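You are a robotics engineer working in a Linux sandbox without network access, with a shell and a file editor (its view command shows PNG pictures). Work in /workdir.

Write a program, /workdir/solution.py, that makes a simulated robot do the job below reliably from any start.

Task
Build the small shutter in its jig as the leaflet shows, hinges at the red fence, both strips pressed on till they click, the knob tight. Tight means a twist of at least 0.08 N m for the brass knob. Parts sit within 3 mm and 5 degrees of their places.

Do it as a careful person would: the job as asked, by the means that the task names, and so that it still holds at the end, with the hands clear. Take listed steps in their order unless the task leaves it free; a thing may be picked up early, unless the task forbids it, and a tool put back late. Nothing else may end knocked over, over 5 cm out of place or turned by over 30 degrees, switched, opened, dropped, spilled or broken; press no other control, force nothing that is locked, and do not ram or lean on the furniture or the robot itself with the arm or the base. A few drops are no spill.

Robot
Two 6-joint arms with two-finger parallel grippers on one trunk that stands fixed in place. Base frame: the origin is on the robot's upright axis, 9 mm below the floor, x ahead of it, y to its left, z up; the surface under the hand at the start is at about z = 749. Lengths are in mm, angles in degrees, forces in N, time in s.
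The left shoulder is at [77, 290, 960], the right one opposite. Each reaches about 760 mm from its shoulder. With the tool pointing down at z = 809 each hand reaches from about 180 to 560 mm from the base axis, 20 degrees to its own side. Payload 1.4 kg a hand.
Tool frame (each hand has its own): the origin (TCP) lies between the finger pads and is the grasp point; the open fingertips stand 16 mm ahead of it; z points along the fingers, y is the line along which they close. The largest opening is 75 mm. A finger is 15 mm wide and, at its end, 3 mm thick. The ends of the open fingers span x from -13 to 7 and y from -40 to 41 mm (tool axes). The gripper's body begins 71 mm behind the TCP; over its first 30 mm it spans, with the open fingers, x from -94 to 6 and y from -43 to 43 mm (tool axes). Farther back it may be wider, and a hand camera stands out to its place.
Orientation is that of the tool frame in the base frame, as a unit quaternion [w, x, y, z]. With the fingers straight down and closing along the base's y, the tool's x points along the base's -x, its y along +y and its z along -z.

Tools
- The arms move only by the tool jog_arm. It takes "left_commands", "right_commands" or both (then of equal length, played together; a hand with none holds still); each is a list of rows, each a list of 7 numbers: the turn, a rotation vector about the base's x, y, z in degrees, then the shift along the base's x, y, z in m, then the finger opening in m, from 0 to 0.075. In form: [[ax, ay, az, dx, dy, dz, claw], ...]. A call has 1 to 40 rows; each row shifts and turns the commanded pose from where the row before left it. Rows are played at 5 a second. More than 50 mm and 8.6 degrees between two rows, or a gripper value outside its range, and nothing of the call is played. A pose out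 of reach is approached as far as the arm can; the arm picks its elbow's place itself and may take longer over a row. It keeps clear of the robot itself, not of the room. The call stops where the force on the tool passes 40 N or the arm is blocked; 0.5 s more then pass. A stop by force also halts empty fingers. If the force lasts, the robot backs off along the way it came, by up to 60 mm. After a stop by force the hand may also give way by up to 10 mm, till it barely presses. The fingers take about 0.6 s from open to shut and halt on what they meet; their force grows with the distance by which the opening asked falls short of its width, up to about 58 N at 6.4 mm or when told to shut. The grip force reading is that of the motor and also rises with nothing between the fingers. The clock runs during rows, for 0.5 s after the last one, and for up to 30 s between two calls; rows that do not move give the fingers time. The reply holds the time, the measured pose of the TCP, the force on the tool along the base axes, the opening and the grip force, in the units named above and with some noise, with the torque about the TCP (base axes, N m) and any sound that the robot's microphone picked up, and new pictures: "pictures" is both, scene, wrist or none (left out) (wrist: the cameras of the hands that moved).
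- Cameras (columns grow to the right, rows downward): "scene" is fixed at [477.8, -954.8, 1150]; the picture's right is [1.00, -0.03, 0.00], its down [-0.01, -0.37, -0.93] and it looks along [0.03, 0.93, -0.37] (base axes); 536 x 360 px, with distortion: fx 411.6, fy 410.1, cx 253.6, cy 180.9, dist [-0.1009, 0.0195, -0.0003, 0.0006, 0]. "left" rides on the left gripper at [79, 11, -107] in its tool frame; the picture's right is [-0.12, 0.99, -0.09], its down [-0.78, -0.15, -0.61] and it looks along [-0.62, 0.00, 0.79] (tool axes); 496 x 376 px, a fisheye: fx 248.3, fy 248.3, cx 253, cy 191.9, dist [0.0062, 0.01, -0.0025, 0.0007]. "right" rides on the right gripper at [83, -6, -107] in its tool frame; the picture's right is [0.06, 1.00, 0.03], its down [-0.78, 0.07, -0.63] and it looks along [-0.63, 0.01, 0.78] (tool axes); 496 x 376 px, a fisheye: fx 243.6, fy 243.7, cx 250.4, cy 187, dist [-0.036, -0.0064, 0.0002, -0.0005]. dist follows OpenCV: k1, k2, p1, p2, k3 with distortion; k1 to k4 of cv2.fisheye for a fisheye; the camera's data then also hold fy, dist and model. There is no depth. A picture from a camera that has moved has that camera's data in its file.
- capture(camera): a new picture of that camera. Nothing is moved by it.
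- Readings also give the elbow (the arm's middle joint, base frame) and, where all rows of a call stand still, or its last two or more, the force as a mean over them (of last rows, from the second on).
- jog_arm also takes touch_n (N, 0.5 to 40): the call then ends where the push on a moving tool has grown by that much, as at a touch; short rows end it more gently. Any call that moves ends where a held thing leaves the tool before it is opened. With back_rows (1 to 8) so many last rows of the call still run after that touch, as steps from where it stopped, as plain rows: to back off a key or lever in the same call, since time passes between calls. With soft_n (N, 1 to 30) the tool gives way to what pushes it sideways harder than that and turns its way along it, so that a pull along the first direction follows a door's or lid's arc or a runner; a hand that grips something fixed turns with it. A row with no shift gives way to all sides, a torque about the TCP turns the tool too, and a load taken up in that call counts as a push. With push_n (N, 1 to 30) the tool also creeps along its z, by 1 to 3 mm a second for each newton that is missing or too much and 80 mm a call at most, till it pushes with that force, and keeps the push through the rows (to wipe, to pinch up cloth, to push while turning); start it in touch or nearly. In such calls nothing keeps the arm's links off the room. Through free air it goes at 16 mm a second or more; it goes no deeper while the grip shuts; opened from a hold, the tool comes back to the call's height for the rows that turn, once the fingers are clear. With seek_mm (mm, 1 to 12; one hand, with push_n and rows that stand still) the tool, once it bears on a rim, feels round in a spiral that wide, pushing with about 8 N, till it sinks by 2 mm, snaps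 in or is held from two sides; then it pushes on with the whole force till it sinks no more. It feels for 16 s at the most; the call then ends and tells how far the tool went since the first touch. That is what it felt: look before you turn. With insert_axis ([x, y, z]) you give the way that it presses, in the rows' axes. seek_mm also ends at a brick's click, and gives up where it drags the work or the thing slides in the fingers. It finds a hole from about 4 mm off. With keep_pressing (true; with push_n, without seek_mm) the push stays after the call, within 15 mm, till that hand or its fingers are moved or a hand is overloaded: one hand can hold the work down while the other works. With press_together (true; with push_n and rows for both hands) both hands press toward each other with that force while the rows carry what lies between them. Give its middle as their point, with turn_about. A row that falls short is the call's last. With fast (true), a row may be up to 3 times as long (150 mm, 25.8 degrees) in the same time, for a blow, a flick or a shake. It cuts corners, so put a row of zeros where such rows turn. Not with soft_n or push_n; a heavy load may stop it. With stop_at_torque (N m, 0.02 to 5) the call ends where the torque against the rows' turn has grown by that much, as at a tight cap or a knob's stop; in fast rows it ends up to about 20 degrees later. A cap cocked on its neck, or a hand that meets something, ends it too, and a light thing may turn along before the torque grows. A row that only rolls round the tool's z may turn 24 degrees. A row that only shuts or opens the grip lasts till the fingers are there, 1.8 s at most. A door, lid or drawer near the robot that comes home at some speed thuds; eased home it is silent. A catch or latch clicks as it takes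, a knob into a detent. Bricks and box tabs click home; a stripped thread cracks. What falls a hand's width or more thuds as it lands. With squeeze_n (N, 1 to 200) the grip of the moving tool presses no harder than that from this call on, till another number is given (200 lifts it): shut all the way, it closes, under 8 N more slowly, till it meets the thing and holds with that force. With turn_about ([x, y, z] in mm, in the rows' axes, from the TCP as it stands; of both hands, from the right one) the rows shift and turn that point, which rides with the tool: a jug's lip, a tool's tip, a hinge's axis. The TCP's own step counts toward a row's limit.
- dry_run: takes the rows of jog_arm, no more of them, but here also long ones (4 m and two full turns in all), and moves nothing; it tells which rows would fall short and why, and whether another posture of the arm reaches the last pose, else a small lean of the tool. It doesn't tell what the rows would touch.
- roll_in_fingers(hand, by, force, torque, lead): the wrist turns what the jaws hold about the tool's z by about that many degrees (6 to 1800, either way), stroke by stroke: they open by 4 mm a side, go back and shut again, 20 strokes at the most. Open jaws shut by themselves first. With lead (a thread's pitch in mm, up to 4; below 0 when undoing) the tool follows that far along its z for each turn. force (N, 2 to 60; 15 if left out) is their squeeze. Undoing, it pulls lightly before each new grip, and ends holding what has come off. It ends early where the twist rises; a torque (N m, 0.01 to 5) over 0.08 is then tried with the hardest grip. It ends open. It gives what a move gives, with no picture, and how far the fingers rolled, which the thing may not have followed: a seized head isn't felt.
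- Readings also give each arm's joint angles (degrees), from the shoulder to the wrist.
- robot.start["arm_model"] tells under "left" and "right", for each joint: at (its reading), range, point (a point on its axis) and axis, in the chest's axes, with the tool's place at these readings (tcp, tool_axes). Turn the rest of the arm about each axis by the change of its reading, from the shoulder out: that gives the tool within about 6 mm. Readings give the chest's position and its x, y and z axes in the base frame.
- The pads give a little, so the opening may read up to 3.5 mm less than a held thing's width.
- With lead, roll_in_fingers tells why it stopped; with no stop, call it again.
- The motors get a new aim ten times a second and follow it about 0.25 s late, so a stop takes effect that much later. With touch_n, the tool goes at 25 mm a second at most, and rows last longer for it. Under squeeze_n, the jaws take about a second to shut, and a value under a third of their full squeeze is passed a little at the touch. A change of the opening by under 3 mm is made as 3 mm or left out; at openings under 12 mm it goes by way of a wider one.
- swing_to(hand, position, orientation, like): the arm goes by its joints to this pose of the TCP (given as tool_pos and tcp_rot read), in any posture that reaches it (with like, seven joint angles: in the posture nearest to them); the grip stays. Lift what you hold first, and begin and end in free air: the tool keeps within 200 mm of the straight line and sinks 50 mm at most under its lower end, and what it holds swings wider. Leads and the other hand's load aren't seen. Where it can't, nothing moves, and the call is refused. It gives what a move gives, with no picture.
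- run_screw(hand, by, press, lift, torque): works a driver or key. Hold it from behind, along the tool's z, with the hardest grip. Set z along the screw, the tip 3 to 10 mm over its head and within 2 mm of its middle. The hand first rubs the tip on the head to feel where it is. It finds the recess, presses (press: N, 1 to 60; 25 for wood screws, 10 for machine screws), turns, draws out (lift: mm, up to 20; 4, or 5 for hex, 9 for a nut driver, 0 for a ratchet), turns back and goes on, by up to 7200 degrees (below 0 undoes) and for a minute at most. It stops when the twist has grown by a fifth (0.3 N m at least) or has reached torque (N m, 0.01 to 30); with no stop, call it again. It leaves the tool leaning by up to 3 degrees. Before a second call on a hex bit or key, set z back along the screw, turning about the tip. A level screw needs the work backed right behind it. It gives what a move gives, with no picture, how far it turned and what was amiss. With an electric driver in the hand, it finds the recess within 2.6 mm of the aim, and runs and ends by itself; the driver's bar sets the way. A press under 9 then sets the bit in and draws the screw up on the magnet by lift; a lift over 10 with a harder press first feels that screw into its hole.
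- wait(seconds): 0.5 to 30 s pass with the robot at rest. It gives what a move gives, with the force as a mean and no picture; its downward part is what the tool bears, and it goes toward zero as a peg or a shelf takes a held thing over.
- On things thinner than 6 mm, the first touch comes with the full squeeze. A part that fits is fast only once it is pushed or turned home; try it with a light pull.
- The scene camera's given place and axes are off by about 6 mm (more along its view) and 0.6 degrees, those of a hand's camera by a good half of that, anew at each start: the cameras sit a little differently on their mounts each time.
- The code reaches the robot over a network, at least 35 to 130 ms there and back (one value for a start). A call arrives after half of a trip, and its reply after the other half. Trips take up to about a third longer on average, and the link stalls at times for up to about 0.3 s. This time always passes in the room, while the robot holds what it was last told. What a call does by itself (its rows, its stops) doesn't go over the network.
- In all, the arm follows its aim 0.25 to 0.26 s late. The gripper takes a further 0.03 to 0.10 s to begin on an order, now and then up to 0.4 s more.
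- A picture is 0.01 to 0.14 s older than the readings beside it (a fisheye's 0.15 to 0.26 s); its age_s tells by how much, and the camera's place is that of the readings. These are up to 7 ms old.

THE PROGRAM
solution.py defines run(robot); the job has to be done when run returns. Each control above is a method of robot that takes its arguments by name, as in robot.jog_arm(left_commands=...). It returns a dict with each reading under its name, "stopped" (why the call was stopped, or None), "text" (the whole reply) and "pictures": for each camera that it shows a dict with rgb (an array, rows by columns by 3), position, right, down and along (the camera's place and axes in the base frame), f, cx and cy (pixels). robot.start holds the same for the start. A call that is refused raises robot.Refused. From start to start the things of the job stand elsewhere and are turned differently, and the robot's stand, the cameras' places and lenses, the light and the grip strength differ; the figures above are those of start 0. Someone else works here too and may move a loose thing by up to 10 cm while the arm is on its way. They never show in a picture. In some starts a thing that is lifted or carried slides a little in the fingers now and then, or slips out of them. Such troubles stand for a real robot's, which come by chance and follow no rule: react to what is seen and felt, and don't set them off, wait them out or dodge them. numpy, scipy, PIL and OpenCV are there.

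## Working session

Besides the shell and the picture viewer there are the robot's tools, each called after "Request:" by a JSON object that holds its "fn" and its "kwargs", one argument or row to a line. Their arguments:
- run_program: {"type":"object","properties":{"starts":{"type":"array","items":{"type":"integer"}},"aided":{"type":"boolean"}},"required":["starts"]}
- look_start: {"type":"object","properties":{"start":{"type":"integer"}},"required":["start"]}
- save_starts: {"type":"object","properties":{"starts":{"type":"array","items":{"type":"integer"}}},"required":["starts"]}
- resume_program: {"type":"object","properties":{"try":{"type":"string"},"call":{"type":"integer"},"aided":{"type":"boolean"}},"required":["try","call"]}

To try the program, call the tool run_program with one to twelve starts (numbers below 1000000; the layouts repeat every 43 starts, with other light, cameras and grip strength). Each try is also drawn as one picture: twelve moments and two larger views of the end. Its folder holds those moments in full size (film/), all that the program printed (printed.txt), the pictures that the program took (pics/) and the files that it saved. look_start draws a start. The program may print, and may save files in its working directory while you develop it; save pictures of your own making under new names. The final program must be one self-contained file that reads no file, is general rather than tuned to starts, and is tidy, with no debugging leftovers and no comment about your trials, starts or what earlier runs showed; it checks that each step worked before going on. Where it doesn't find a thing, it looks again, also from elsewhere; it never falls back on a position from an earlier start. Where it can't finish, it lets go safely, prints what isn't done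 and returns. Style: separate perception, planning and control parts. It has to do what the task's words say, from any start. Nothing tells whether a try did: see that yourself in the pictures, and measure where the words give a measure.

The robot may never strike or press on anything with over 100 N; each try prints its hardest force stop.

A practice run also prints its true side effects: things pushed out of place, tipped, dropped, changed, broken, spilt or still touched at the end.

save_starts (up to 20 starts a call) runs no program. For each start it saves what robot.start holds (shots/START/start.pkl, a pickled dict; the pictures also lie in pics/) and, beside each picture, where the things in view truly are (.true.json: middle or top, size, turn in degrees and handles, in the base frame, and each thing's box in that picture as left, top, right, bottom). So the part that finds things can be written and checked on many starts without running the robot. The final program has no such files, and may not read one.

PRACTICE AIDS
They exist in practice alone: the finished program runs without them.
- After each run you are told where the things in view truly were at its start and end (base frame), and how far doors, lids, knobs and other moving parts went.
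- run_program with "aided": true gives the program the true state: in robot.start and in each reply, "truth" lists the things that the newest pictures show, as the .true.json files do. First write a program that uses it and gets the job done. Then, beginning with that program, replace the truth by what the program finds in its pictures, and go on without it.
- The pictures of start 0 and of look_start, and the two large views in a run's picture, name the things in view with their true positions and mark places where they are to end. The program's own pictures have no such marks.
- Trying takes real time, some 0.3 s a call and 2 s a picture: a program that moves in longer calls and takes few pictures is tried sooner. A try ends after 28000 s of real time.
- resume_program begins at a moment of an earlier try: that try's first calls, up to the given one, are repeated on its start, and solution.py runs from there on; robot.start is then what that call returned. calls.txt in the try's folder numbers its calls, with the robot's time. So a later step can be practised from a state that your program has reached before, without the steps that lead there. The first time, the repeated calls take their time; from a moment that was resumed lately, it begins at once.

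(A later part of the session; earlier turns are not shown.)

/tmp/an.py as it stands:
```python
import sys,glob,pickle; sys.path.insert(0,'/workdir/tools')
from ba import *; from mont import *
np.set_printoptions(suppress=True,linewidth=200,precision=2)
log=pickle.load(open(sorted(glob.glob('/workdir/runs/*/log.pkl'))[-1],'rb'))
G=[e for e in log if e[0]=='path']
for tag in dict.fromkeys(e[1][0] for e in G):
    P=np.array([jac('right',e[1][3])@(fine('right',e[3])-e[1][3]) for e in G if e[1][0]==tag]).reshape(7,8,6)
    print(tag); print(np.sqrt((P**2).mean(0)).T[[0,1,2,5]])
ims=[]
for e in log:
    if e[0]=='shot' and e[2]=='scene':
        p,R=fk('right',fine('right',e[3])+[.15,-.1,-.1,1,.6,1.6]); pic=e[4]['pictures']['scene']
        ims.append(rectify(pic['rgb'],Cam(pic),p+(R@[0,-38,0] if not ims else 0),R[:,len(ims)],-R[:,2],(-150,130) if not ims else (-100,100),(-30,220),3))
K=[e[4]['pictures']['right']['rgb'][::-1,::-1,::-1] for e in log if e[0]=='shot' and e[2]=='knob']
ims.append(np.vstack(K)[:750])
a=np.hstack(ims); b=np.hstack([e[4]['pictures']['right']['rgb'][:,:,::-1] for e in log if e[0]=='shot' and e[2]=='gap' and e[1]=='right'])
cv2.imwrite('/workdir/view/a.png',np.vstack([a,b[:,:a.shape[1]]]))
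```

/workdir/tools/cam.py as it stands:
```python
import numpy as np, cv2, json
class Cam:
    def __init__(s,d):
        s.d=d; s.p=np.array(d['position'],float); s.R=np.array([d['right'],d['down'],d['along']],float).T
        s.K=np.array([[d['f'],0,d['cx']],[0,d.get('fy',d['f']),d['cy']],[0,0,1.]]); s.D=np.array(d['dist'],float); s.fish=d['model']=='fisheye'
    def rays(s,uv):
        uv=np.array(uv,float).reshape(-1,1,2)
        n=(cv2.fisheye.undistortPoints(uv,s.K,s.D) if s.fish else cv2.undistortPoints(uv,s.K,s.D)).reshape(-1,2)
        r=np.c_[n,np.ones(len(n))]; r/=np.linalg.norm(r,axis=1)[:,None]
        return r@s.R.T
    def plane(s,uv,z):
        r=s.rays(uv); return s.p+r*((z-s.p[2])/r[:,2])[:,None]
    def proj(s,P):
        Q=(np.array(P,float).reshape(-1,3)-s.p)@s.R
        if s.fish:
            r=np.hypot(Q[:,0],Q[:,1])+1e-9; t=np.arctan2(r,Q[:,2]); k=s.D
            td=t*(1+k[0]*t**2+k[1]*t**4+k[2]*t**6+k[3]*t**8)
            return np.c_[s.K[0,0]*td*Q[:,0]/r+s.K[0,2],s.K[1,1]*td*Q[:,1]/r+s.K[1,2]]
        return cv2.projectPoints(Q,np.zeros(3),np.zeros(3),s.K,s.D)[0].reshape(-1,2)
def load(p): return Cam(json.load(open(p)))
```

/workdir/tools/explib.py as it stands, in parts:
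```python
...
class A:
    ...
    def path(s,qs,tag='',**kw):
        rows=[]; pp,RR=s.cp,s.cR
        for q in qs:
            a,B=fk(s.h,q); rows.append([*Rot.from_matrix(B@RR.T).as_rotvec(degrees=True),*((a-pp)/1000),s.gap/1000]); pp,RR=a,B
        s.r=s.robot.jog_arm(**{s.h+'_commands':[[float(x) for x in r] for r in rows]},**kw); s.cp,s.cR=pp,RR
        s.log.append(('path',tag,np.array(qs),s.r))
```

```bash
cd /workdir; rm view/a.png; python3 /tmp/an.py
```

```text
none
[[1.2  1.1  0.7  0.66 0.65 0.8  0.82 1.47]
 [0.64 0.62 0.33 0.38 0.61 0.36 0.57 0.84]
 [1.16 0.97 1.02 0.86 0.93 0.84 0.67 2.47]
 [0.14 0.13 0.1  0.06 0.11 0.09 0.08 0.08]]
d4
[[1.03 0.48 0.75 0.58 0.58 0.63 0.46 1.44]
 [0.86 0.77 0.68 0.52 0.54 0.45 0.47 0.62]
 [1.39 0.93 0.69 0.55 0.43 0.4  0.73 1.38]
 [0.14 0.07 0.17 0.19 0.19 0.13 0.11 0.13]]
d8
[[0.73 0.76 0.51 0.48 0.46 0.69 0.98 0.65]
 [1.11 0.48 0.52 0.37 0.47 0.55 0.33 0.74]
 [1.25 0.89 0.88 0.93 0.9  0.88 0.46 0.81]
 [0.23 0.15 0.13 0.1  0.14 0.08 0.21 0.12]]
s6
[[0.85 0.41 0.54 1.19 0.9  0.97 0.73 1.74]
 [0.59 0.89 0.52 0.54 0.61 0.79 0.47 0.87]
 [2.25 1.72 0.96 0.57 0.44 0.79 0.76 2.78]
 [0.14 0.09 0.11 0.06 0.08 0.15 0.13 0.15]]
```

View /workdir/view/a.png

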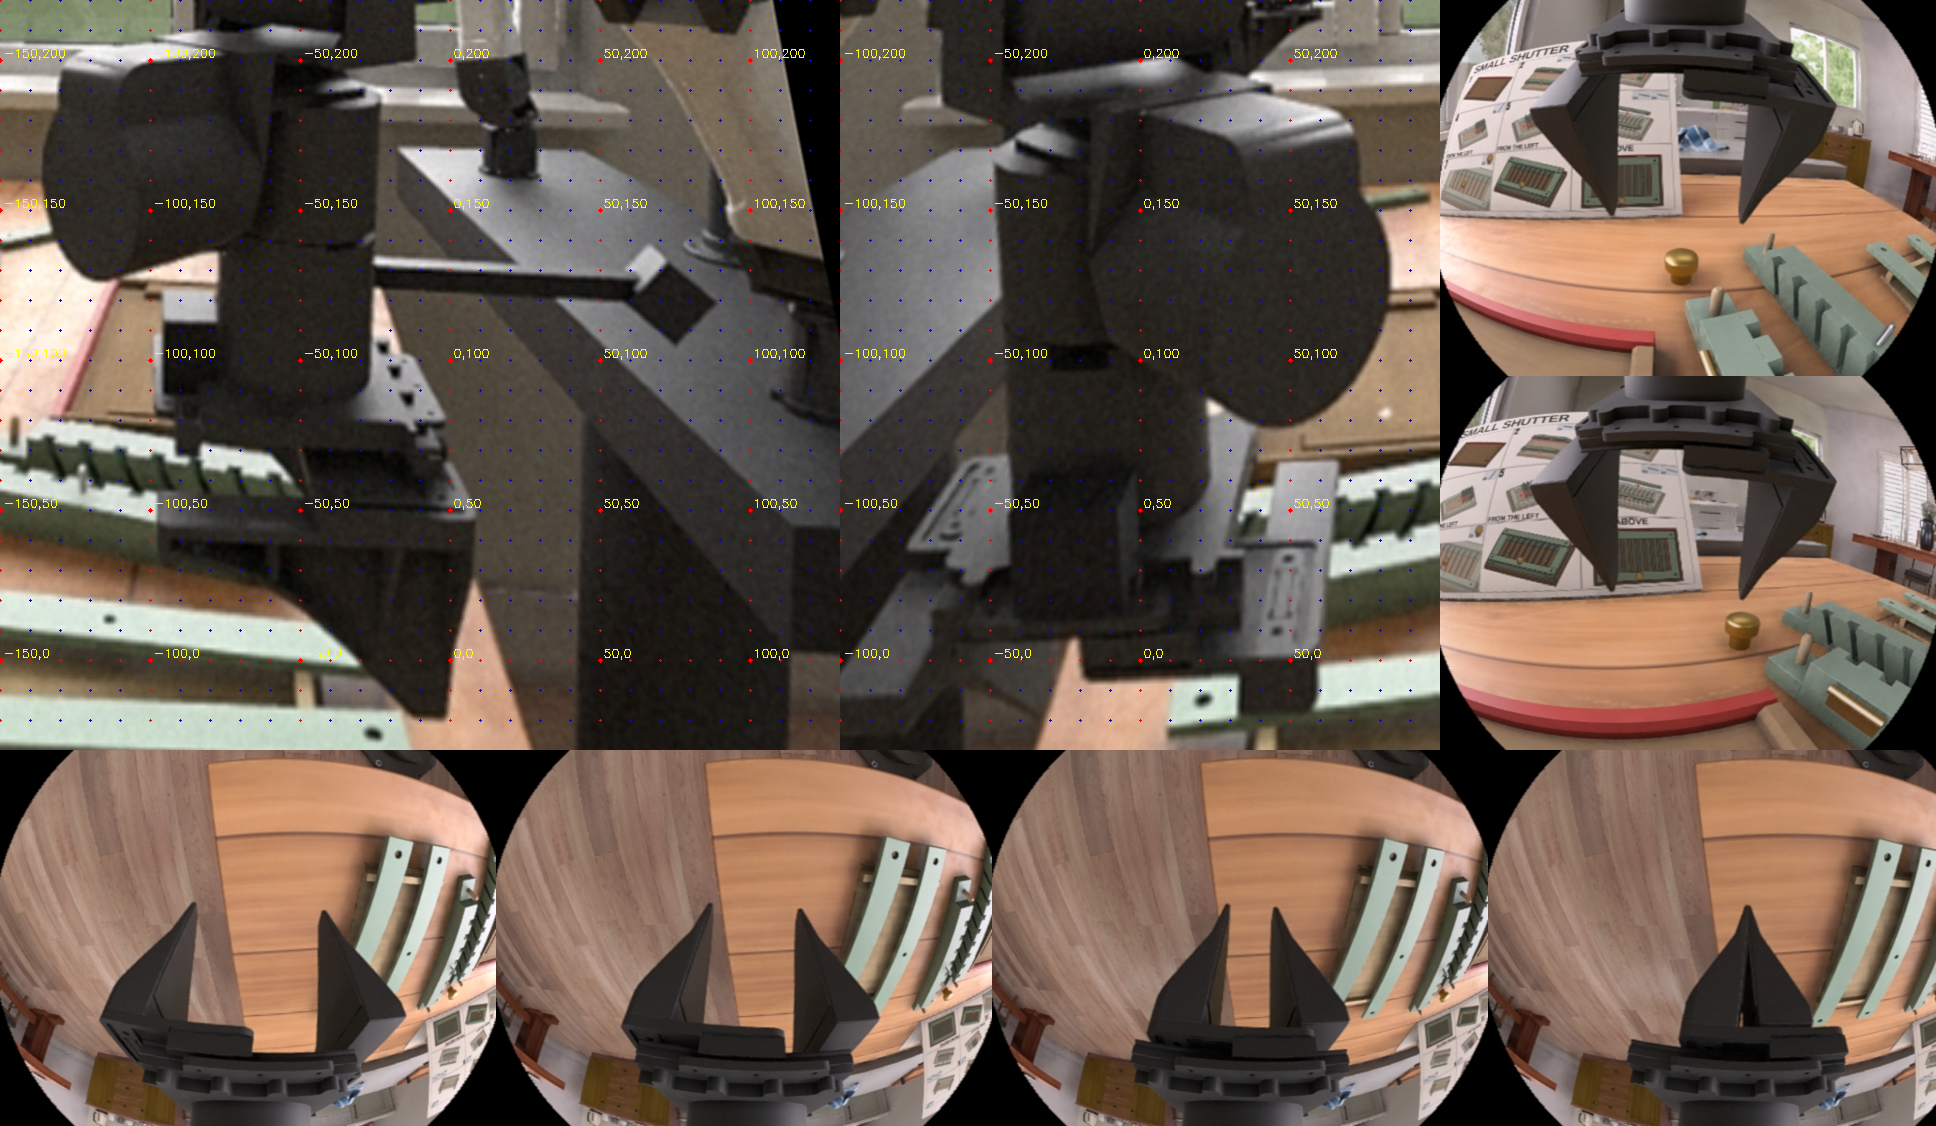

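```bash
cd /workdir
python3 - <<'EOF'
import sys,glob,pickle; sys.path.insert(0,'/workdir/tools')
from ba import *; from mont import *
log=pickle.load(open('/workdir/runs/009_start0/log.pkl','rb'))
S=[e for e in log if e[0]=='shot' and e[2]=='gap']
print([e[3][e[1]+'_finger_gap'] for e in S])
ims=[]
for e in (S[0],S[2]):
    im=e[4]['pictures'][e[1]]['rgb'][140:330,90:420,::-1]; im=(255*(im/255.)**.55).astype('uint8')
    ims.append(cv2.resize(im,None,fx=4,fy=4,interpolation=cv2.INTER_CUBIC))
cv2.imwrite('/workdir/view/a.png',np.vstack(ims))
EOF
```

```text
[75.0, 50.0, 25.1, 0.0, 75.0, 50.0, 25.1, 0.0]
```

View /workdir/view/a.png

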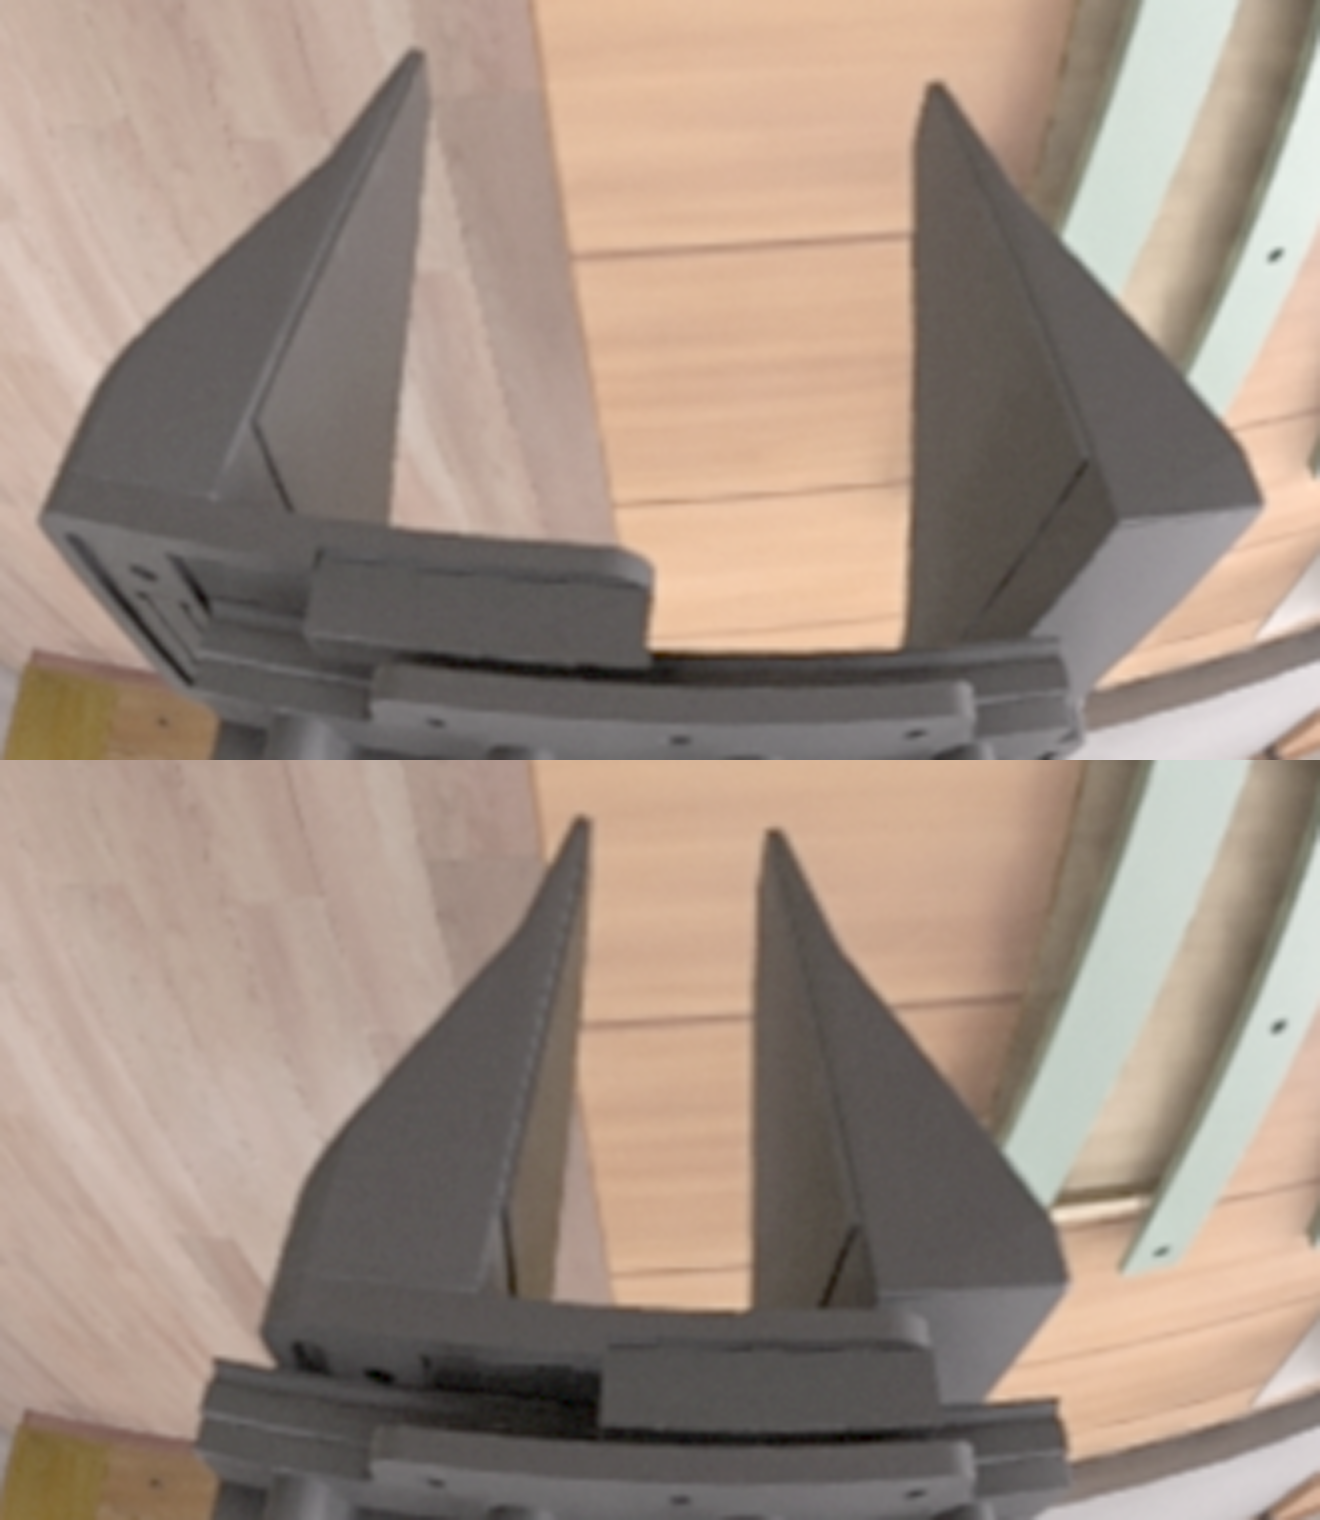

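```bash
cd /workdir && ls && ls tools runs && cat tools/kin.py && cat tools/cam.py && cat tools/truth.py
```

```text
ba1.pkl
ba2.pkl
pics
runs
shots
solution.py
start0
tools
view
runs:
004_start0
005_start7
006_start50
006_start7
006_start93
007_start50
008_start0
009_start0

tools:
ba.py
ba1.py
ba2.py
cam.py
explib.py
kin.py
mont.py
plot.py
truth.py
import numpy as np
from scipy.spatial.transform import Rotation as Rot
def Rz(a):
    c,s=np.cos(np.radians(a)),np.sin(np.radians(a)); return np.array([[c,-s,0],[s,c,0],[0,0,1.]])
def Ry(a):
    c,s=np.cos(np.radians(a)),np.sin(np.radians(a)); return np.array([[c,0,s],[0,1.,0],[-s,0,c]])
def Rx(a):
    c,s=np.cos(np.radians(a)),np.sin(np.radians(a)); return np.array([[1.,0,0],[0,c,-s],[0,s,c]])
PAR=np.array([60,300,960,20,264,245,60,73.7,166.4,44,0.])
def canon(h,q):
    q=np.array(q,float)[[0,1,3,4,5,6]]; q[4]-=90
    if h=='left': q[[0,4,5]]*=-1
    return q
def fk(h,q,P=PAR):
    R=Rz(q[0]); p=np.array([P[0],P[1] if h=='left' else -P[1],P[2]])+R@[P[3],0,0]
    R=R@Ry(q[1]); p=p+R@[0,0,P[4]]
    R=R@Ry(q[2]); p=p+R@[-P[6],0,P[5]]
    R=R@Ry(q[3]); p=p+R@[P[10],0,P[7]]
    R=R@Rx(q[4])@Rz(q[5]); p=p+R@[P[9],0,P[8]]
    return p,R
def ik(h,p,R,P=PAR):
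    w=p-R@[P[9],0,P[8]]-[P[0],P[1] if h=='left' else -P[1],P[2]]
    a=np.degrees(np.arctan2(w[1],w[0])); M=Rz(-a)@R
    pitch=np.degrees(np.arctan2(M[0,2],M[2,2]))%360; q5=np.degrees(np.arcsin(-M[1,2])); q6=np.degrees(np.arctan2(M[1,0],M[1,1]))
    r=np.hypot(w[0],w[1])-P[3]-P[7]*np.sin(np.radians(pitch)); z=w[2]-P[7]*np.cos(np.radians(pitch))
    L1=P[4]; L2=np.hypot(P[5],P[6]); c=(r*r+z*z-L1*L1-L2*L2)/(2*L1*L2)
    if abs(c)>1: return None
    b=np.arccos(c); q2=np.degrees(np.arctan2(r,z)-np.arctan2(L2*np.sin(b),L1+L2*c)); q3=np.degrees(b+np.arctan2(P[6],P[5]))
    return np.array([a,q2,q3,pitch-q2-q3,q5,q6])
def ok(q): return q is not None and 25<q[2]<138 and abs(q[3])<83 and abs(q[4])<83 and abs(q[5])<113
def jac(h,q):
    p,R=fk(h,q); J=np.zeros((6,6))
    for j in range(6):
        a,B=fk(h,q+np.eye(6)[j]*1e-3); J[:,j]=np.r_[a-p,Rot.from_matrix(B@R.T).as_rotvec(degrees=True)]*1e3
    return J
def fine(h,r):
    q=canon(h,r[h+'_joint angles']); p,R=fk(h,q); J=jac(h,q); u=r[h+'_tcp_rot']
    e=np.r_[r[h+'_tool_pos']-p+[0,0,0.2],Rot.from_matrix(Rot.from_quat([*u[1:],u[0]]).as_matrix()@R.T).as_rotvec(degrees=True)]
    w=1/np.array([.1,.1,.1,.05,.05,.05])
    return q+np.linalg.lstsq(np.r_[J*w[:,None],np.eye(6)/.03],np.r_[e*w,np.zeros(6)],rcond=None)[0]
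def tau(h,r):
    J=jac(h,canon(h,r[h+'_joint angles'])); return J[:3].T@r[h+'_contact_force']*57.3/1000+J[3:].T@r[h+'_wrist_torque']
def chain(h,q,P=PAR):
    O=[np.array([P[0],P[1] if h=='left' else -P[1],P[2]])]; R=Rz(q[0]); A=[R[:,2]]+[R[:,1]]*3
    O.append(O[-1]+R@[P[3],0,0]); R=R@Ry(q[1]); O.append(O[-1]+R@[0,0,P[4]])
    R=R@Ry(q[2]); O.append(O[-1]+R@[-P[6],0,P[5]]); R=R@Ry(q[3]); O.append(O[-1]+R@[0,0,P[7]]); A.append(R[:,0])
    R=R@Rx(q[4])@Rz(q[5]); O.append(O[-1]); A.append(R[:,2])
    return np.array(O),np.array(A),O[-1]+R@[P[9],0,P[8]],R
def grav(h,q):
    O,A,p,R=chain(h,q)
    C=np.array([(O[1]+O[2])/2,(O[2]+O[3])/2,(O[3]+O[4])/2,O[4]+30*R[:,2],p+R@[-30,0,-90]]); m=np.array([1.2,1.0,.45,.4,.8])
    return np.array([np.cross(C[max(j-1,0):]-O[j],[0,0,-9.81e-3]).T@m[max(j-1,0):]@A[j] for j in range(6)])
import numpy as np, cv2, json
class Cam:
    def __init__(s,d):
        s.d=d; s.p=np.array(d['position'],float); s.R=np.array([d['right'],d['down'],d['along']],float).T
        s.K=np.array([[d['f'],0,d['cx']],[0,d.get('fy',d['f']),d['cy']],[0,0,1.]]); s.D=np.array(d['dist'],float); s.fish=d['model']=='fisheye'
    def rays(s,uv):
        uv=np.array(uv,float).reshape(-1,1,2)
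        n=(cv2.fisheye.undistortPoints(uv,s.K,s.D) if s.fish else cv2.undistortPoints(uv,s.K,s.D)).reshape(-1,2)
        r=np.c_[n,np.ones(len(n))]; r/=np.linalg.norm(r,axis=1)[:,None]
        return r@s.R.T
    def plane(s,uv,z):
        r=s.rays(uv); return s.p+r*((z-s.p[2])/r[:,2])[:,None]
    def proj(s,P):
        Q=(np.array(P,float).reshape(-1,3)-s.p)@s.R
        if s.fish:
            r=np.hypot(Q[:,0],Q[:,1])+1e-9; t=np.arctan2(r,Q[:,2]); k=s.D
            td=t*(1+k[0]*t**2+k[1]*t**4+k[2]*t**6+k[3]*t**8)
            return np.c_[s.K[0,0]*td*Q[:,0]/r+s.K[0,2],s.K[1,1]*td*Q[:,1]/r+s.K[1,2]]
        return cv2.projectPoints(Q,np.zeros(3),np.zeros(3),s.K,s.D)[0].reshape(-1,2)
def load(p): return Cam(json.load(open(p)))
import json,pickle
def truth(s):
    T={}
    for c in ['scene','left','right']:
        for t in json.load(open(f'/workdir/shots/{s}/pics/000_{c}.true.json'))['things']:
            T[(t['name'],tuple(t['centre']))]=t
    return list(T.values())
def start(s): return pickle.load(open(f'/workdir/shots/{s}/start.pkl','rb'))
```

```bash
cd /workdir && cat tools/explib.py && cat tools/ba.py && cat tools/ba2.py && cat tools/mont.py
```

```text
import numpy as np
from scipy.spatial.transform import Rotation as Rot
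def Rz(a):
    c,s=np.cos(np.radians(a)),np.sin(np.radians(a)); return np.array([[c,-s,0],[s,c,0],[0,0,1.]])
def Ry(a):
    c,s=np.cos(np.radians(a)),np.sin(np.radians(a)); return np.array([[c,0,s],[0,1.,0],[-s,0,c]])
def Rx(a):
    c,s=np.cos(np.radians(a)),np.sin(np.radians(a)); return np.array([[1.,0,0],[0,c,-s],[0,s,c]])
PAR=np.array([60,300,960,20,264,245,60,73.7,166.4,44,0.])
def canon(h,q):
    q=np.array(q,float)[[0,1,3,4,5,6]]; q[4]-=90
    if h=='left': q[[0,4,5]]*=-1
    return q
def fk(h,q,P=PAR):
    R=Rz(q[0]); p=np.array([P[0],P[1] if h=='left' else -P[1],P[2]])+R@[P[3],0,0]
    R=R@Ry(q[1]); p=p+R@[0,0,P[4]]
    R=R@Ry(q[2]); p=p+R@[-P[6],0,P[5]]
    R=R@Ry(q[3]); p=p+R@[P[10],0,P[7]]
    R=R@Rx(q[4])@Rz(q[5]); p=p+R@[P[9],0,P[8]]
    return p,R
def ik(h,p,R,P=PAR):
    w=p-R@[P[9],0,P[8]]-[P[0],P[1] if h=='left' else -P[1],P[2]]
    a=np.degrees(np.arctan2(w[1],w[0])); M=Rz(-a)@R
    pitch=np.degrees(np.arctan2(M[0,2],M[2,2]))%360; q5=np.degrees(np.arcsin(-M[1,2])); q6=np.degrees(np.arctan2(M[1,0],M[1,1]))
    r=np.hypot(w[0],w[1])-P[3]-P[7]*np.sin(np.radians(pitch)); z=w[2]-P[7]*np.cos(np.radians(pitch))
    L1=P[4]; L2=np.hypot(P[5],P[6]); c=(r*r+z*z-L1*L1-L2*L2)/(2*L1*L2)
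    if abs(c)>1: return None
    b=np.arccos(c); q2=np.degrees(np.arctan2(r,z)-np.arctan2(L2*np.sin(b),L1+L2*c)); q3=np.degrees(b+np.arctan2(P[6],P[5]))
    return np.array([a,q2,q3,pitch-q2-q3,q5,q6])
def ok(q): return q is not None and 25<q[2]<138 and abs(q[3])<83 and abs(q[4])<83 and abs(q[5])<113
def jac(h,q):
    p,R=fk(h,q); J=np.zeros((6,6))
    for j in range(6):
        a,B=fk(h,q+np.eye(6)[j]*1e-3); J[:,j]=np.r_[a-p,Rot.from_matrix(B@R.T).as_rotvec(degrees=True)]*1e3
    return J
def fine(h,r):
    q=canon(h,r[h+'_joint angles']); p,R=fk(h,q); J=jac(h,q); u=r[h+'_tcp_rot']
    e=np.r_[r[h+'_tool_pos']-p+[0,0,0.2],Rot.from_matrix(Rot.from_quat([*u[1:],u[0]]).as_matrix()@R.T).as_rotvec(degrees=True)]
    w=1/np.array([.1,.1,.1,.05,.05,.05])
    return q+np.linalg.lstsq(np.r_[J*w[:,None],np.eye(6)/.03],np.r_[e*w,np.zeros(6)],rcond=None)[0]
def tau(h,r):
    J=jac(h,canon(h,r[h+'_joint angles'])); return J[:3].T@r[h+'_contact_force']*57.3/1000+J[3:].T@r[h+'_wrist_torque']
import pickle
DOWN=np.diag([-1.,1,-1])
def qm(q): return Rot.from_quat([q[1],q[2],q[3],q[0]]).as_matrix()
class A:
    def __init__(s,robot,h,log):
        s.robot=robot; s.h=h; s.r=robot.start; s.gap=75; s.log=log
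        s.cp,s.cR=s.pose()
    def pose(s): return np.array(s.r[s.h+'_tool_pos'],float),qm(s.r[s.h+'_tcp_rot'])
    def go(s,p=None,R=None,gap=None,step=30,hold=0,pic='none',quiet=True,**kw):
        p=s.cp if p is None else np.array(p,float); R=s.cR if R is None else R
        if not ok(ik(s.h,p,R)):
            print('unreachable',p,ik(s.h,p,R)); return None
        if gap is not None: s.gap=gap
        d=p-s.cp; w=Rot.from_matrix(R@s.cR.T).as_rotvec(degrees=True)
        n=int(max(1,np.ceil(np.linalg.norm(d)/step),np.ceil(np.linalg.norm(w)/6)))
        q0,q1=ik(s.h,s.cp,s.cR),ik(s.h,p,R); rows=[]; pp,RR=s.cp,s.cR
        for k in range(1,n+1):
            a,B=fk(s.h,q0+(q1-q0)*k/n); rows.append([*Rot.from_matrix(B@RR.T).as_rotvec(degrees=True),*((a-pp)/1000),s.gap/1000]); pp,RR=a,B
        rows+=[[0,0,0,0,0,0,s.gap/1000]]*hold
        s.r=s.robot.jog_arm(**{s.h+'_commands':[[float(x) for x in r] for r in rows]},pictures=pic,**kw)
        s.cp,s.cR=p,R
        mp,mR=s.pose()
        if not quiet or s.r['stopped'] or np.linalg.norm(mp-p)>15: print(s.h[0],s.r['time_s'],p.round(1),'e',(mp-p).round(1),'dq',(canon(s.h,s.r[s.h+'_joint angles'])-q1).round(2),'F',s.r[s.h+'_contact_force'],s.r['stopped'])
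        s.log.append(('go',s.h,p,R,s.r))
        return s.r
    def shot(s,tag=''):
        r=s.robot.capture(camera=s.h); s.log.append(('shot',s.h,tag,s.r,r)); return r
    def path(s,qs,tag='',**kw):
        rows=[]; pp,RR=s.cp,s.cR
        for q in qs:
            a,B=fk(s.h,q); rows.append([*Rot.from_matrix(B@RR.T).as_rotvec(degrees=True),*((a-pp)/1000),s.gap/1000]); pp,RR=a,B
        s.r=s.robot.jog_arm(**{s.h+'_commands':[[float(x) for x in r] for r in rows]},**kw); s.cp,s.cR=pp,RR
        s.log.append(('path',tag,np.array(qs),s.r))
import numpy as np, cv2, pickle, sys
from scipy.ndimage import map_coordinates, gaussian_filter
from cam import Cam
from kin import *
DIM=dict(L=155,W=15.5,H=29,lap=14,body=123,sd=9,s0=-88,pitch=27.5,sw=6,rl=97,rw=16,rh=15,rhole=81.5,rr=4,th=7,shole=139,sr=4,smid=3.2,sw2=15.5,sl=155,
 jx=166,jy=108,jfx=156,jfy=101,jh=18,jhe=18,bx0=128,bx1=150,by=64,bh=12,jyr=108,jfyr=101,jhr=18)
def seg(a,b,n):
    a,b=np.array(a,float),np.array(b,float); L=np.linalg.norm(b-a); t=(b-a)/L
    u=np.linspace(min(2,L/2.5),L-min(2,L/2.5),n) if n>1 else np.array([L/2])
    return np.c_[a+u[:,None]*t,np.tile(t,(n,1))]
def rect(x0,x1,y0,y1,z,nx,ny): return [seg((x0,y0,z),(x1,y0,z),nx),seg((x1,y0,z),(x1,y1,z),ny),seg((x1,y1,z),(x0,y1,z),nx),seg((x0,y1,z),(x0,y0,z),ny)]
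def hole(x,y,z,r):
    a=-np.arange(8)*np.pi/4; return np.c_[x+r*np.cos(a),y+r*np.sin(a),z+0*a,np.sin(a),-np.cos(a),0*a]
def model(kind,D):
    g=type('g',(),D); E=[];B=[]
    if 'stile' in kind:
        E+=[seg((-g.body,-g.W,g.H),(g.body,-g.W,g.H),40),seg((g.body,-g.W,g.H),(g.body,g.W,g.H),6),seg((-g.body,g.W,g.H),(-g.body,-g.W,g.H),6)]
        x=g.body
        for k in range(7,-1,-1):
            c=g.s0+k*g.pitch
            E+=[seg((x,g.W,g.H),(c+g.sw,g.W,g.H),3),seg((c+g.sw,g.W,g.H),(c+g.sw,g.W-g.sd,g.H),2),seg((c+g.sw,g.W-g.sd,g.H),(c-g.sw,g.W-g.sd,g.H),2),seg((c-g.sw,g.W-g.sd,g.H),(c-g.sw,g.W,g.H),2)]; x=c-g.sw
        E.append(seg((x,g.W,g.H),(-g.body,g.W,g.H),4))
        r=rect(g.body,g.L,-g.W,g.W,g.lap,6,6); E+=r[:3]; r=rect(-g.L,-g.body,-g.W,g.W,g.lap,6,6); E+=[r[0],r[2],r[3]]
        B=[(-g.L,-g.W,0,g.L,g.W,g.lap),(-g.body,-g.W,0,g.body,g.W,g.H)]+[(x-5,-5,0,x+5,5,37) for x in (-139,139)]
        E=np.vstack(E)
        if 'hinged' in kind: E=E*[1,-1,1,-1,1,-1]; B+=[(x-22,13,20,x+22,23,31) for x in (-85,85)]
        else: B.append((-4,-4,0,4,4,47))
    elif 'rail' in kind: E=np.vstack(rect(-g.rw,g.rw,-g.rl,g.rl,g.rh,6,30)+[hole(0,y,g.rh,g.rr) for y in(-g.rhole,g.rhole)]); B=[(-g.rw,-g.rl,0,g.rw,g.rl,g.rh)]
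    elif 'strip' in kind: E=np.vstack(rect(-g.sl,g.sl,-g.sw2,g.sw2,g.th+13,40,6)+[hole(x,0,g.th+13,g.sr) for x in(-g.shole,g.shole)]+([hole(0,0,g.th+13,g.smid)] if 'three' in kind else [])); B=[(-g.sl,-g.sw2,13,g.sl,g.sw2,13+g.th)]
    elif kind=='jig':
        E=rect(-g.jx,g.jx,g.jfyr,g.jyr,g.jhr,40,1)+rect(-g.jx,g.jx,-g.jy,-g.jfy,g.jh,40,1)
        for a,b in ((g.jfx,g.jx),(-g.jx,-g.jfx)): r=rect(a,b,-95,95,g.jhe,1,30); E+=[r[1],r[3]]
        for a,b in ((g.bx0,g.bx1),(-g.bx1,-g.bx0)): E+=rect(a,b,-g.by,g.by,g.bh,5,20)
        E=np.vstack(E); B=[(g.jfx,-g.jy,0,g.jx,g.jy,g.jhe),(-g.jx,-g.jy,0,-g.jfx,g.jy,g.jhe)]
    return E,np.array(B,float)
def hidden(P,c,B):
    d=c-P; d[np.abs(d)<1e-9]=1e-9
    t0=(B[None,:,:3]+.4-P[:,None])/d[:,None]; t1=(B[None,:,3:]-.4-P[:,None])/d[:,None]
    return (np.maximum(np.minimum(t0,t1).max(2),0)<np.maximum(t0,t1).min(2)).any(1)
def world(objs,D,s):
    out=[]
    for k,x in objs:
        E,B=model(k,D); R=Rz(x[3]); out.append(np.c_[s*E[:,:3]@R.T+x[:3],E[:,3:]@R.T])
    return np.vstack(out)
def visible(objs,D,s,E,cam,mask):
    uv=cam.proj(E[:,:3]); ok=(uv>4).all(1)&(uv<[491,371]).all(1)&(np.linalg.norm(E[:,:3]-cam.p,axis=1)<400)
    v=cam.p-E[:,:3]; ok&=v[:,2]/np.linalg.norm(v,axis=1)>.4
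    ok[ok]=mask[uv[ok,1].astype(int),uv[ok,0].astype(int)]
    for k,x in objs:
        R=Rz(x[3]); ok&=~hidden((E[:,:3]-x[:3])@R/s,(cam.p-x[:3])@R/s,model(k,D)[1])
    return ok
def search(img,uv,t,rng):
    n=np.c_[-t[:,1],t[:,0]]; u=np.arange(-rng-1,rng+1.01,.5)
    P=uv[:,None,None]+u[None,:,None,None]*n[:,None,None]+np.array([-1.2,0,1.2])[None,None,:,None]*t[:,None,None]
    pr=cv2.remap(img,P[...,0].reshape(len(uv),-1).astype('f'),P[...,1].reshape(len(uv),-1).astype('f'),cv2.INTER_CUBIC).reshape(len(uv),len(u),3,3).mean(2)
    g=np.linalg.norm(pr[:,2:]-pr[:,:-2],axis=2); return u[1:-1],g,n
def feat(rgb):
    f=cv2.GaussianBlur(rgb.astype('f'),(0,0),.7); Y=f@np.array([.3,.59,.11],'f')
    return np.dstack([Y,(f[...,1]-f[...,0])*.8,(f[...,2]-Y)*.5])
def moved(cam0,x):
    c=Cam(cam0.d); c.R=Rot.from_rotvec(x[3:],degrees=True).as_matrix()@cam0.R; c.p=cam0.p+x[:3]; return c
def draw(rgb,uv,k=2,uv2=None):
    im=cv2.resize(rgb[...,::-1],None,fx=k,fy=k,interpolation=cv2.INTER_CUBIC)
    for p in uv: cv2.circle(im,tuple(np.round(((p+.5)*k-.5)*4).astype(int)),4,(0,0,255),-1,cv2.LINE_AA,2)
    return im
def rectify(rgb,cam,o,u,v,ur,vr,k=4,grid=10):
    a,b=np.meshgrid(np.arange(ur[0],ur[1],1/k),np.arange(vr[1],vr[0],-1/k))
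    uv=cam.proj(np.array(o)+a[...,None]*u+b[...,None]*v).reshape(*a.shape,2).astype('f')
    im=cv2.remap(np.ascontiguousarray(rgb[...,::-1]),uv[...,0],uv[...,1],cv2.INTER_CUBIC)
    if grid:
      for x in range(-400,400,grid):
        for y in range(-400,400,grid):
            i,j=int(round((vr[1]-y)*k)),int(round((x-ur[0])*k))
            if 0<=i<im.shape[0] and 0<=j<im.shape[1]:
                cv2.circle(im,(j,i),2 if x%50==0 and y%50==0 else 1,(0,0,255) if x%50==0 or y==0 else (255,0,0),-1)
                if x%50==0 and y%50==0: cv2.putText(im,f'{x},{y}',(j+3,i-3),0,.4,(0,255,255))
    return im
def gmask(pics):
    A=np.array([p['rgb'] for p in pics]).astype('f'); sat=(A.max(3)-A.min(3))/(A.max(3)+20)
    m=(np.median(sat,0)<.09)&(np.median(A.max(3),0)<110)|(np.median(A.max(3),0)<70); m[310:]=1
    return cv2.dilate(m.astype('uint8'),np.ones((9,9)))==0
exec(open('/workdir/tools/ba1.py').read().split("V=[]")[0])
V,D,objs=pickle.load(open('/workdir/ba1.pkl','rb'))
src=open('/workdir/tools/ba1.py').read(); exec(src[src.index('def measure'):src.index('E=world(objs,D,s); rng')])
for v in V:
    v['qq']=q=fine(v['h'],v['r']); O,A,p,R=chain(v['h'],q); c=v['cam'].p
    Jq=np.r_[np.cross(A,c-O).T*np.pi/180,A.T]; v['Jq']=Jq; g=grav(v['h'],q); v['g']=g
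    M=np.zeros((6,6)); M[:3,:3]=R; M[3:,3:]=R
    v['B']=np.c_[Jq,(Jq*g)[:,1:5],M,np.eye(6),Jq*(q-[0,30,90,55,0,0])/57.3]; v['key']=(v['run'][4:],v['h'])
SP=np.r_[[1.5]*6,[.1,.1,.5,.5],[3]*3,[.35]*3,[2]*3,[.3]*3,[.3]*6]; nb=len(SP)
K=list(dict.fromkeys(v['key'] for v in V)); C={}
for k in K:
    H=np.diag(1/SP**2); b=np.zeros(nb)
    for v in V:
        if v['key']==k and v['q']>.78:
            W=np.linalg.inv(np.linalg.inv(v['H']+np.eye(6)*1e-3)*9+np.diag([1,1,1,.04,.04,.04])); H+=v['B'].T@W@v['B']; b+=v['B'].T@W@v['x']
    C[k]=np.linalg.solve(H,b)
V=[v for v in V if v['h']=='right']; K=[k for k in K if k[1]=='right']
for v in V: v['e']=np.zeros(6); v['x']=v['B']@C[v['key']]
keys=[k for k in D if k not in('L',)]
for it in range(18):
    sig=max(.7,3.5-it*.25); E=world(objs,D,s); dE=[]
    for k in keys: dE.append((world(objs,{**D,k:D[k]+.01},s)-E)[:,:3]*100)
    for k,x in objs:
        for j in (0,1,3): x[j]+=.01; dE.append((world(objs,D,s)-E)[:,:3]*100); x[j]-=.01
    dE=np.array(dE); n=len(dE); n2=n+nb*len(K); N=n2+6*len(V); H=np.zeros((N,N)); b=np.zeros(N)
    for i,v in enumerate(V):
        ok,u,g,Jp,Jc,uv=measure(v,E,6); r,w=peaks(u,g,sig*1.5); v['q']=np.mean(np.abs(r)<.7); w=w/(1+(r/(sig/2))**2)**2/(sig)**2; v['uv']=uv
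        J=np.c_[np.einsum('kij,ij->ik',dE[:,ok],Jp),Jc@v['B'],Jc@v['Jq']]; a=n+nb*K.index(v['key']); ix=np.r_[:n,a:a+nb,n2+6*i:n2+6*i+6]
        H[np.ix_(ix,ix)]+=J.T@(J*w[:,None]); b[ix]+=J.T@(w*r); H[ix[-6:],ix[-6:]]+=1/.15**2; b[ix[-6:]]-=v['e']/.15**2
    H[range(n),range(n)]+=.1
    for i,k in enumerate(K): ix=n+nb*i+np.arange(nb); H[ix,ix]+=1/SP**2; b[ix]-=C[k]/SP**2
    for i,(k,x) in enumerate(objs[:-1]):
        ix=len(keys)+3*i+np.arange(3); H[ix,ix]+=10; b[ix]+=10*(O0[i]-x)[[0,1,3]]
    d=np.linalg.solve(H,b)
    for i,k in enumerate(keys): D[k]+=d[i]
    for i,(k,x) in enumerate(objs): x[[0,1,3]]+=d[len(keys)+3*i:][:3]
    for i,k in enumerate(K): C[k]+=d[n+nb*i:][:nb]
    for i,v in enumerate(V): v['e']+=d[n2+6*i:][:6]; v['x']=v['B']@C[v['key']]+v['Jq']@v['e']
print({k:round(float(x),2) for k,x in D.items()}); print(objs[-1])
print(np.array([v['q'] for v in V]))
sd=np.sqrt(np.diag(np.linalg.inv(H)))[n:n+nb]
for k in K+['sd']: c=C.get(k,sd); print(k,'off',c[:6],'sag',c[6:10],'mount',c[10:16],'\n    base',c[16:22],'gain',c[22:])
print(np.array([v['e'] for v in V]).std(0))
pickle.dump((V,D,objs,C),open('/workdir/ba2.pkl','wb'))
import sys, cv2, numpy as np
def mont(paths, out, cols=2, scale=2, crop=None, label=True):
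    ims=[]
    for p in paths:
        im=cv2.imread(p) if isinstance(p,str) else p
        if crop: im=im[crop[1]:crop[3],crop[0]:crop[2]]
        im=cv2.resize(im,None,fx=scale,fy=scale,interpolation=cv2.INTER_CUBIC)
        if label and isinstance(p,str): cv2.putText(im,p[-28:],(4,14),cv2.FONT_HERSHEY_SIMPLEX,0.45,(0,255,255),1)
        ims.append(im)
    h=max(i.shape[0] for i in ims); w=max(i.shape[1] for i in ims)
    rows=(len(ims)+cols-1)//cols
    M=np.zeros((rows*h,min(cols,len(ims))*w,3),np.uint8)
    for k,i in enumerate(ims):
        M[(k//cols)*h:(k//cols)*h+i.shape[0],(k%cols)*w:(k%cols)*w+i.shape[1]]=i
    cv2.imwrite(out,M)
if __name__=='__main__':
    import argparse
    a=argparse.ArgumentParser(); a.add_argument('out'); a.add_argument('paths',nargs='+'); a.add_argument('-c',type=int,default=2); a.add_argument('-s',type=float,default=2); a.add_argument('--crop',type=int,nargs=4)
    a=a.parse_args(); mont(a.paths,a.out,a.c,a.s,a.crop)
```

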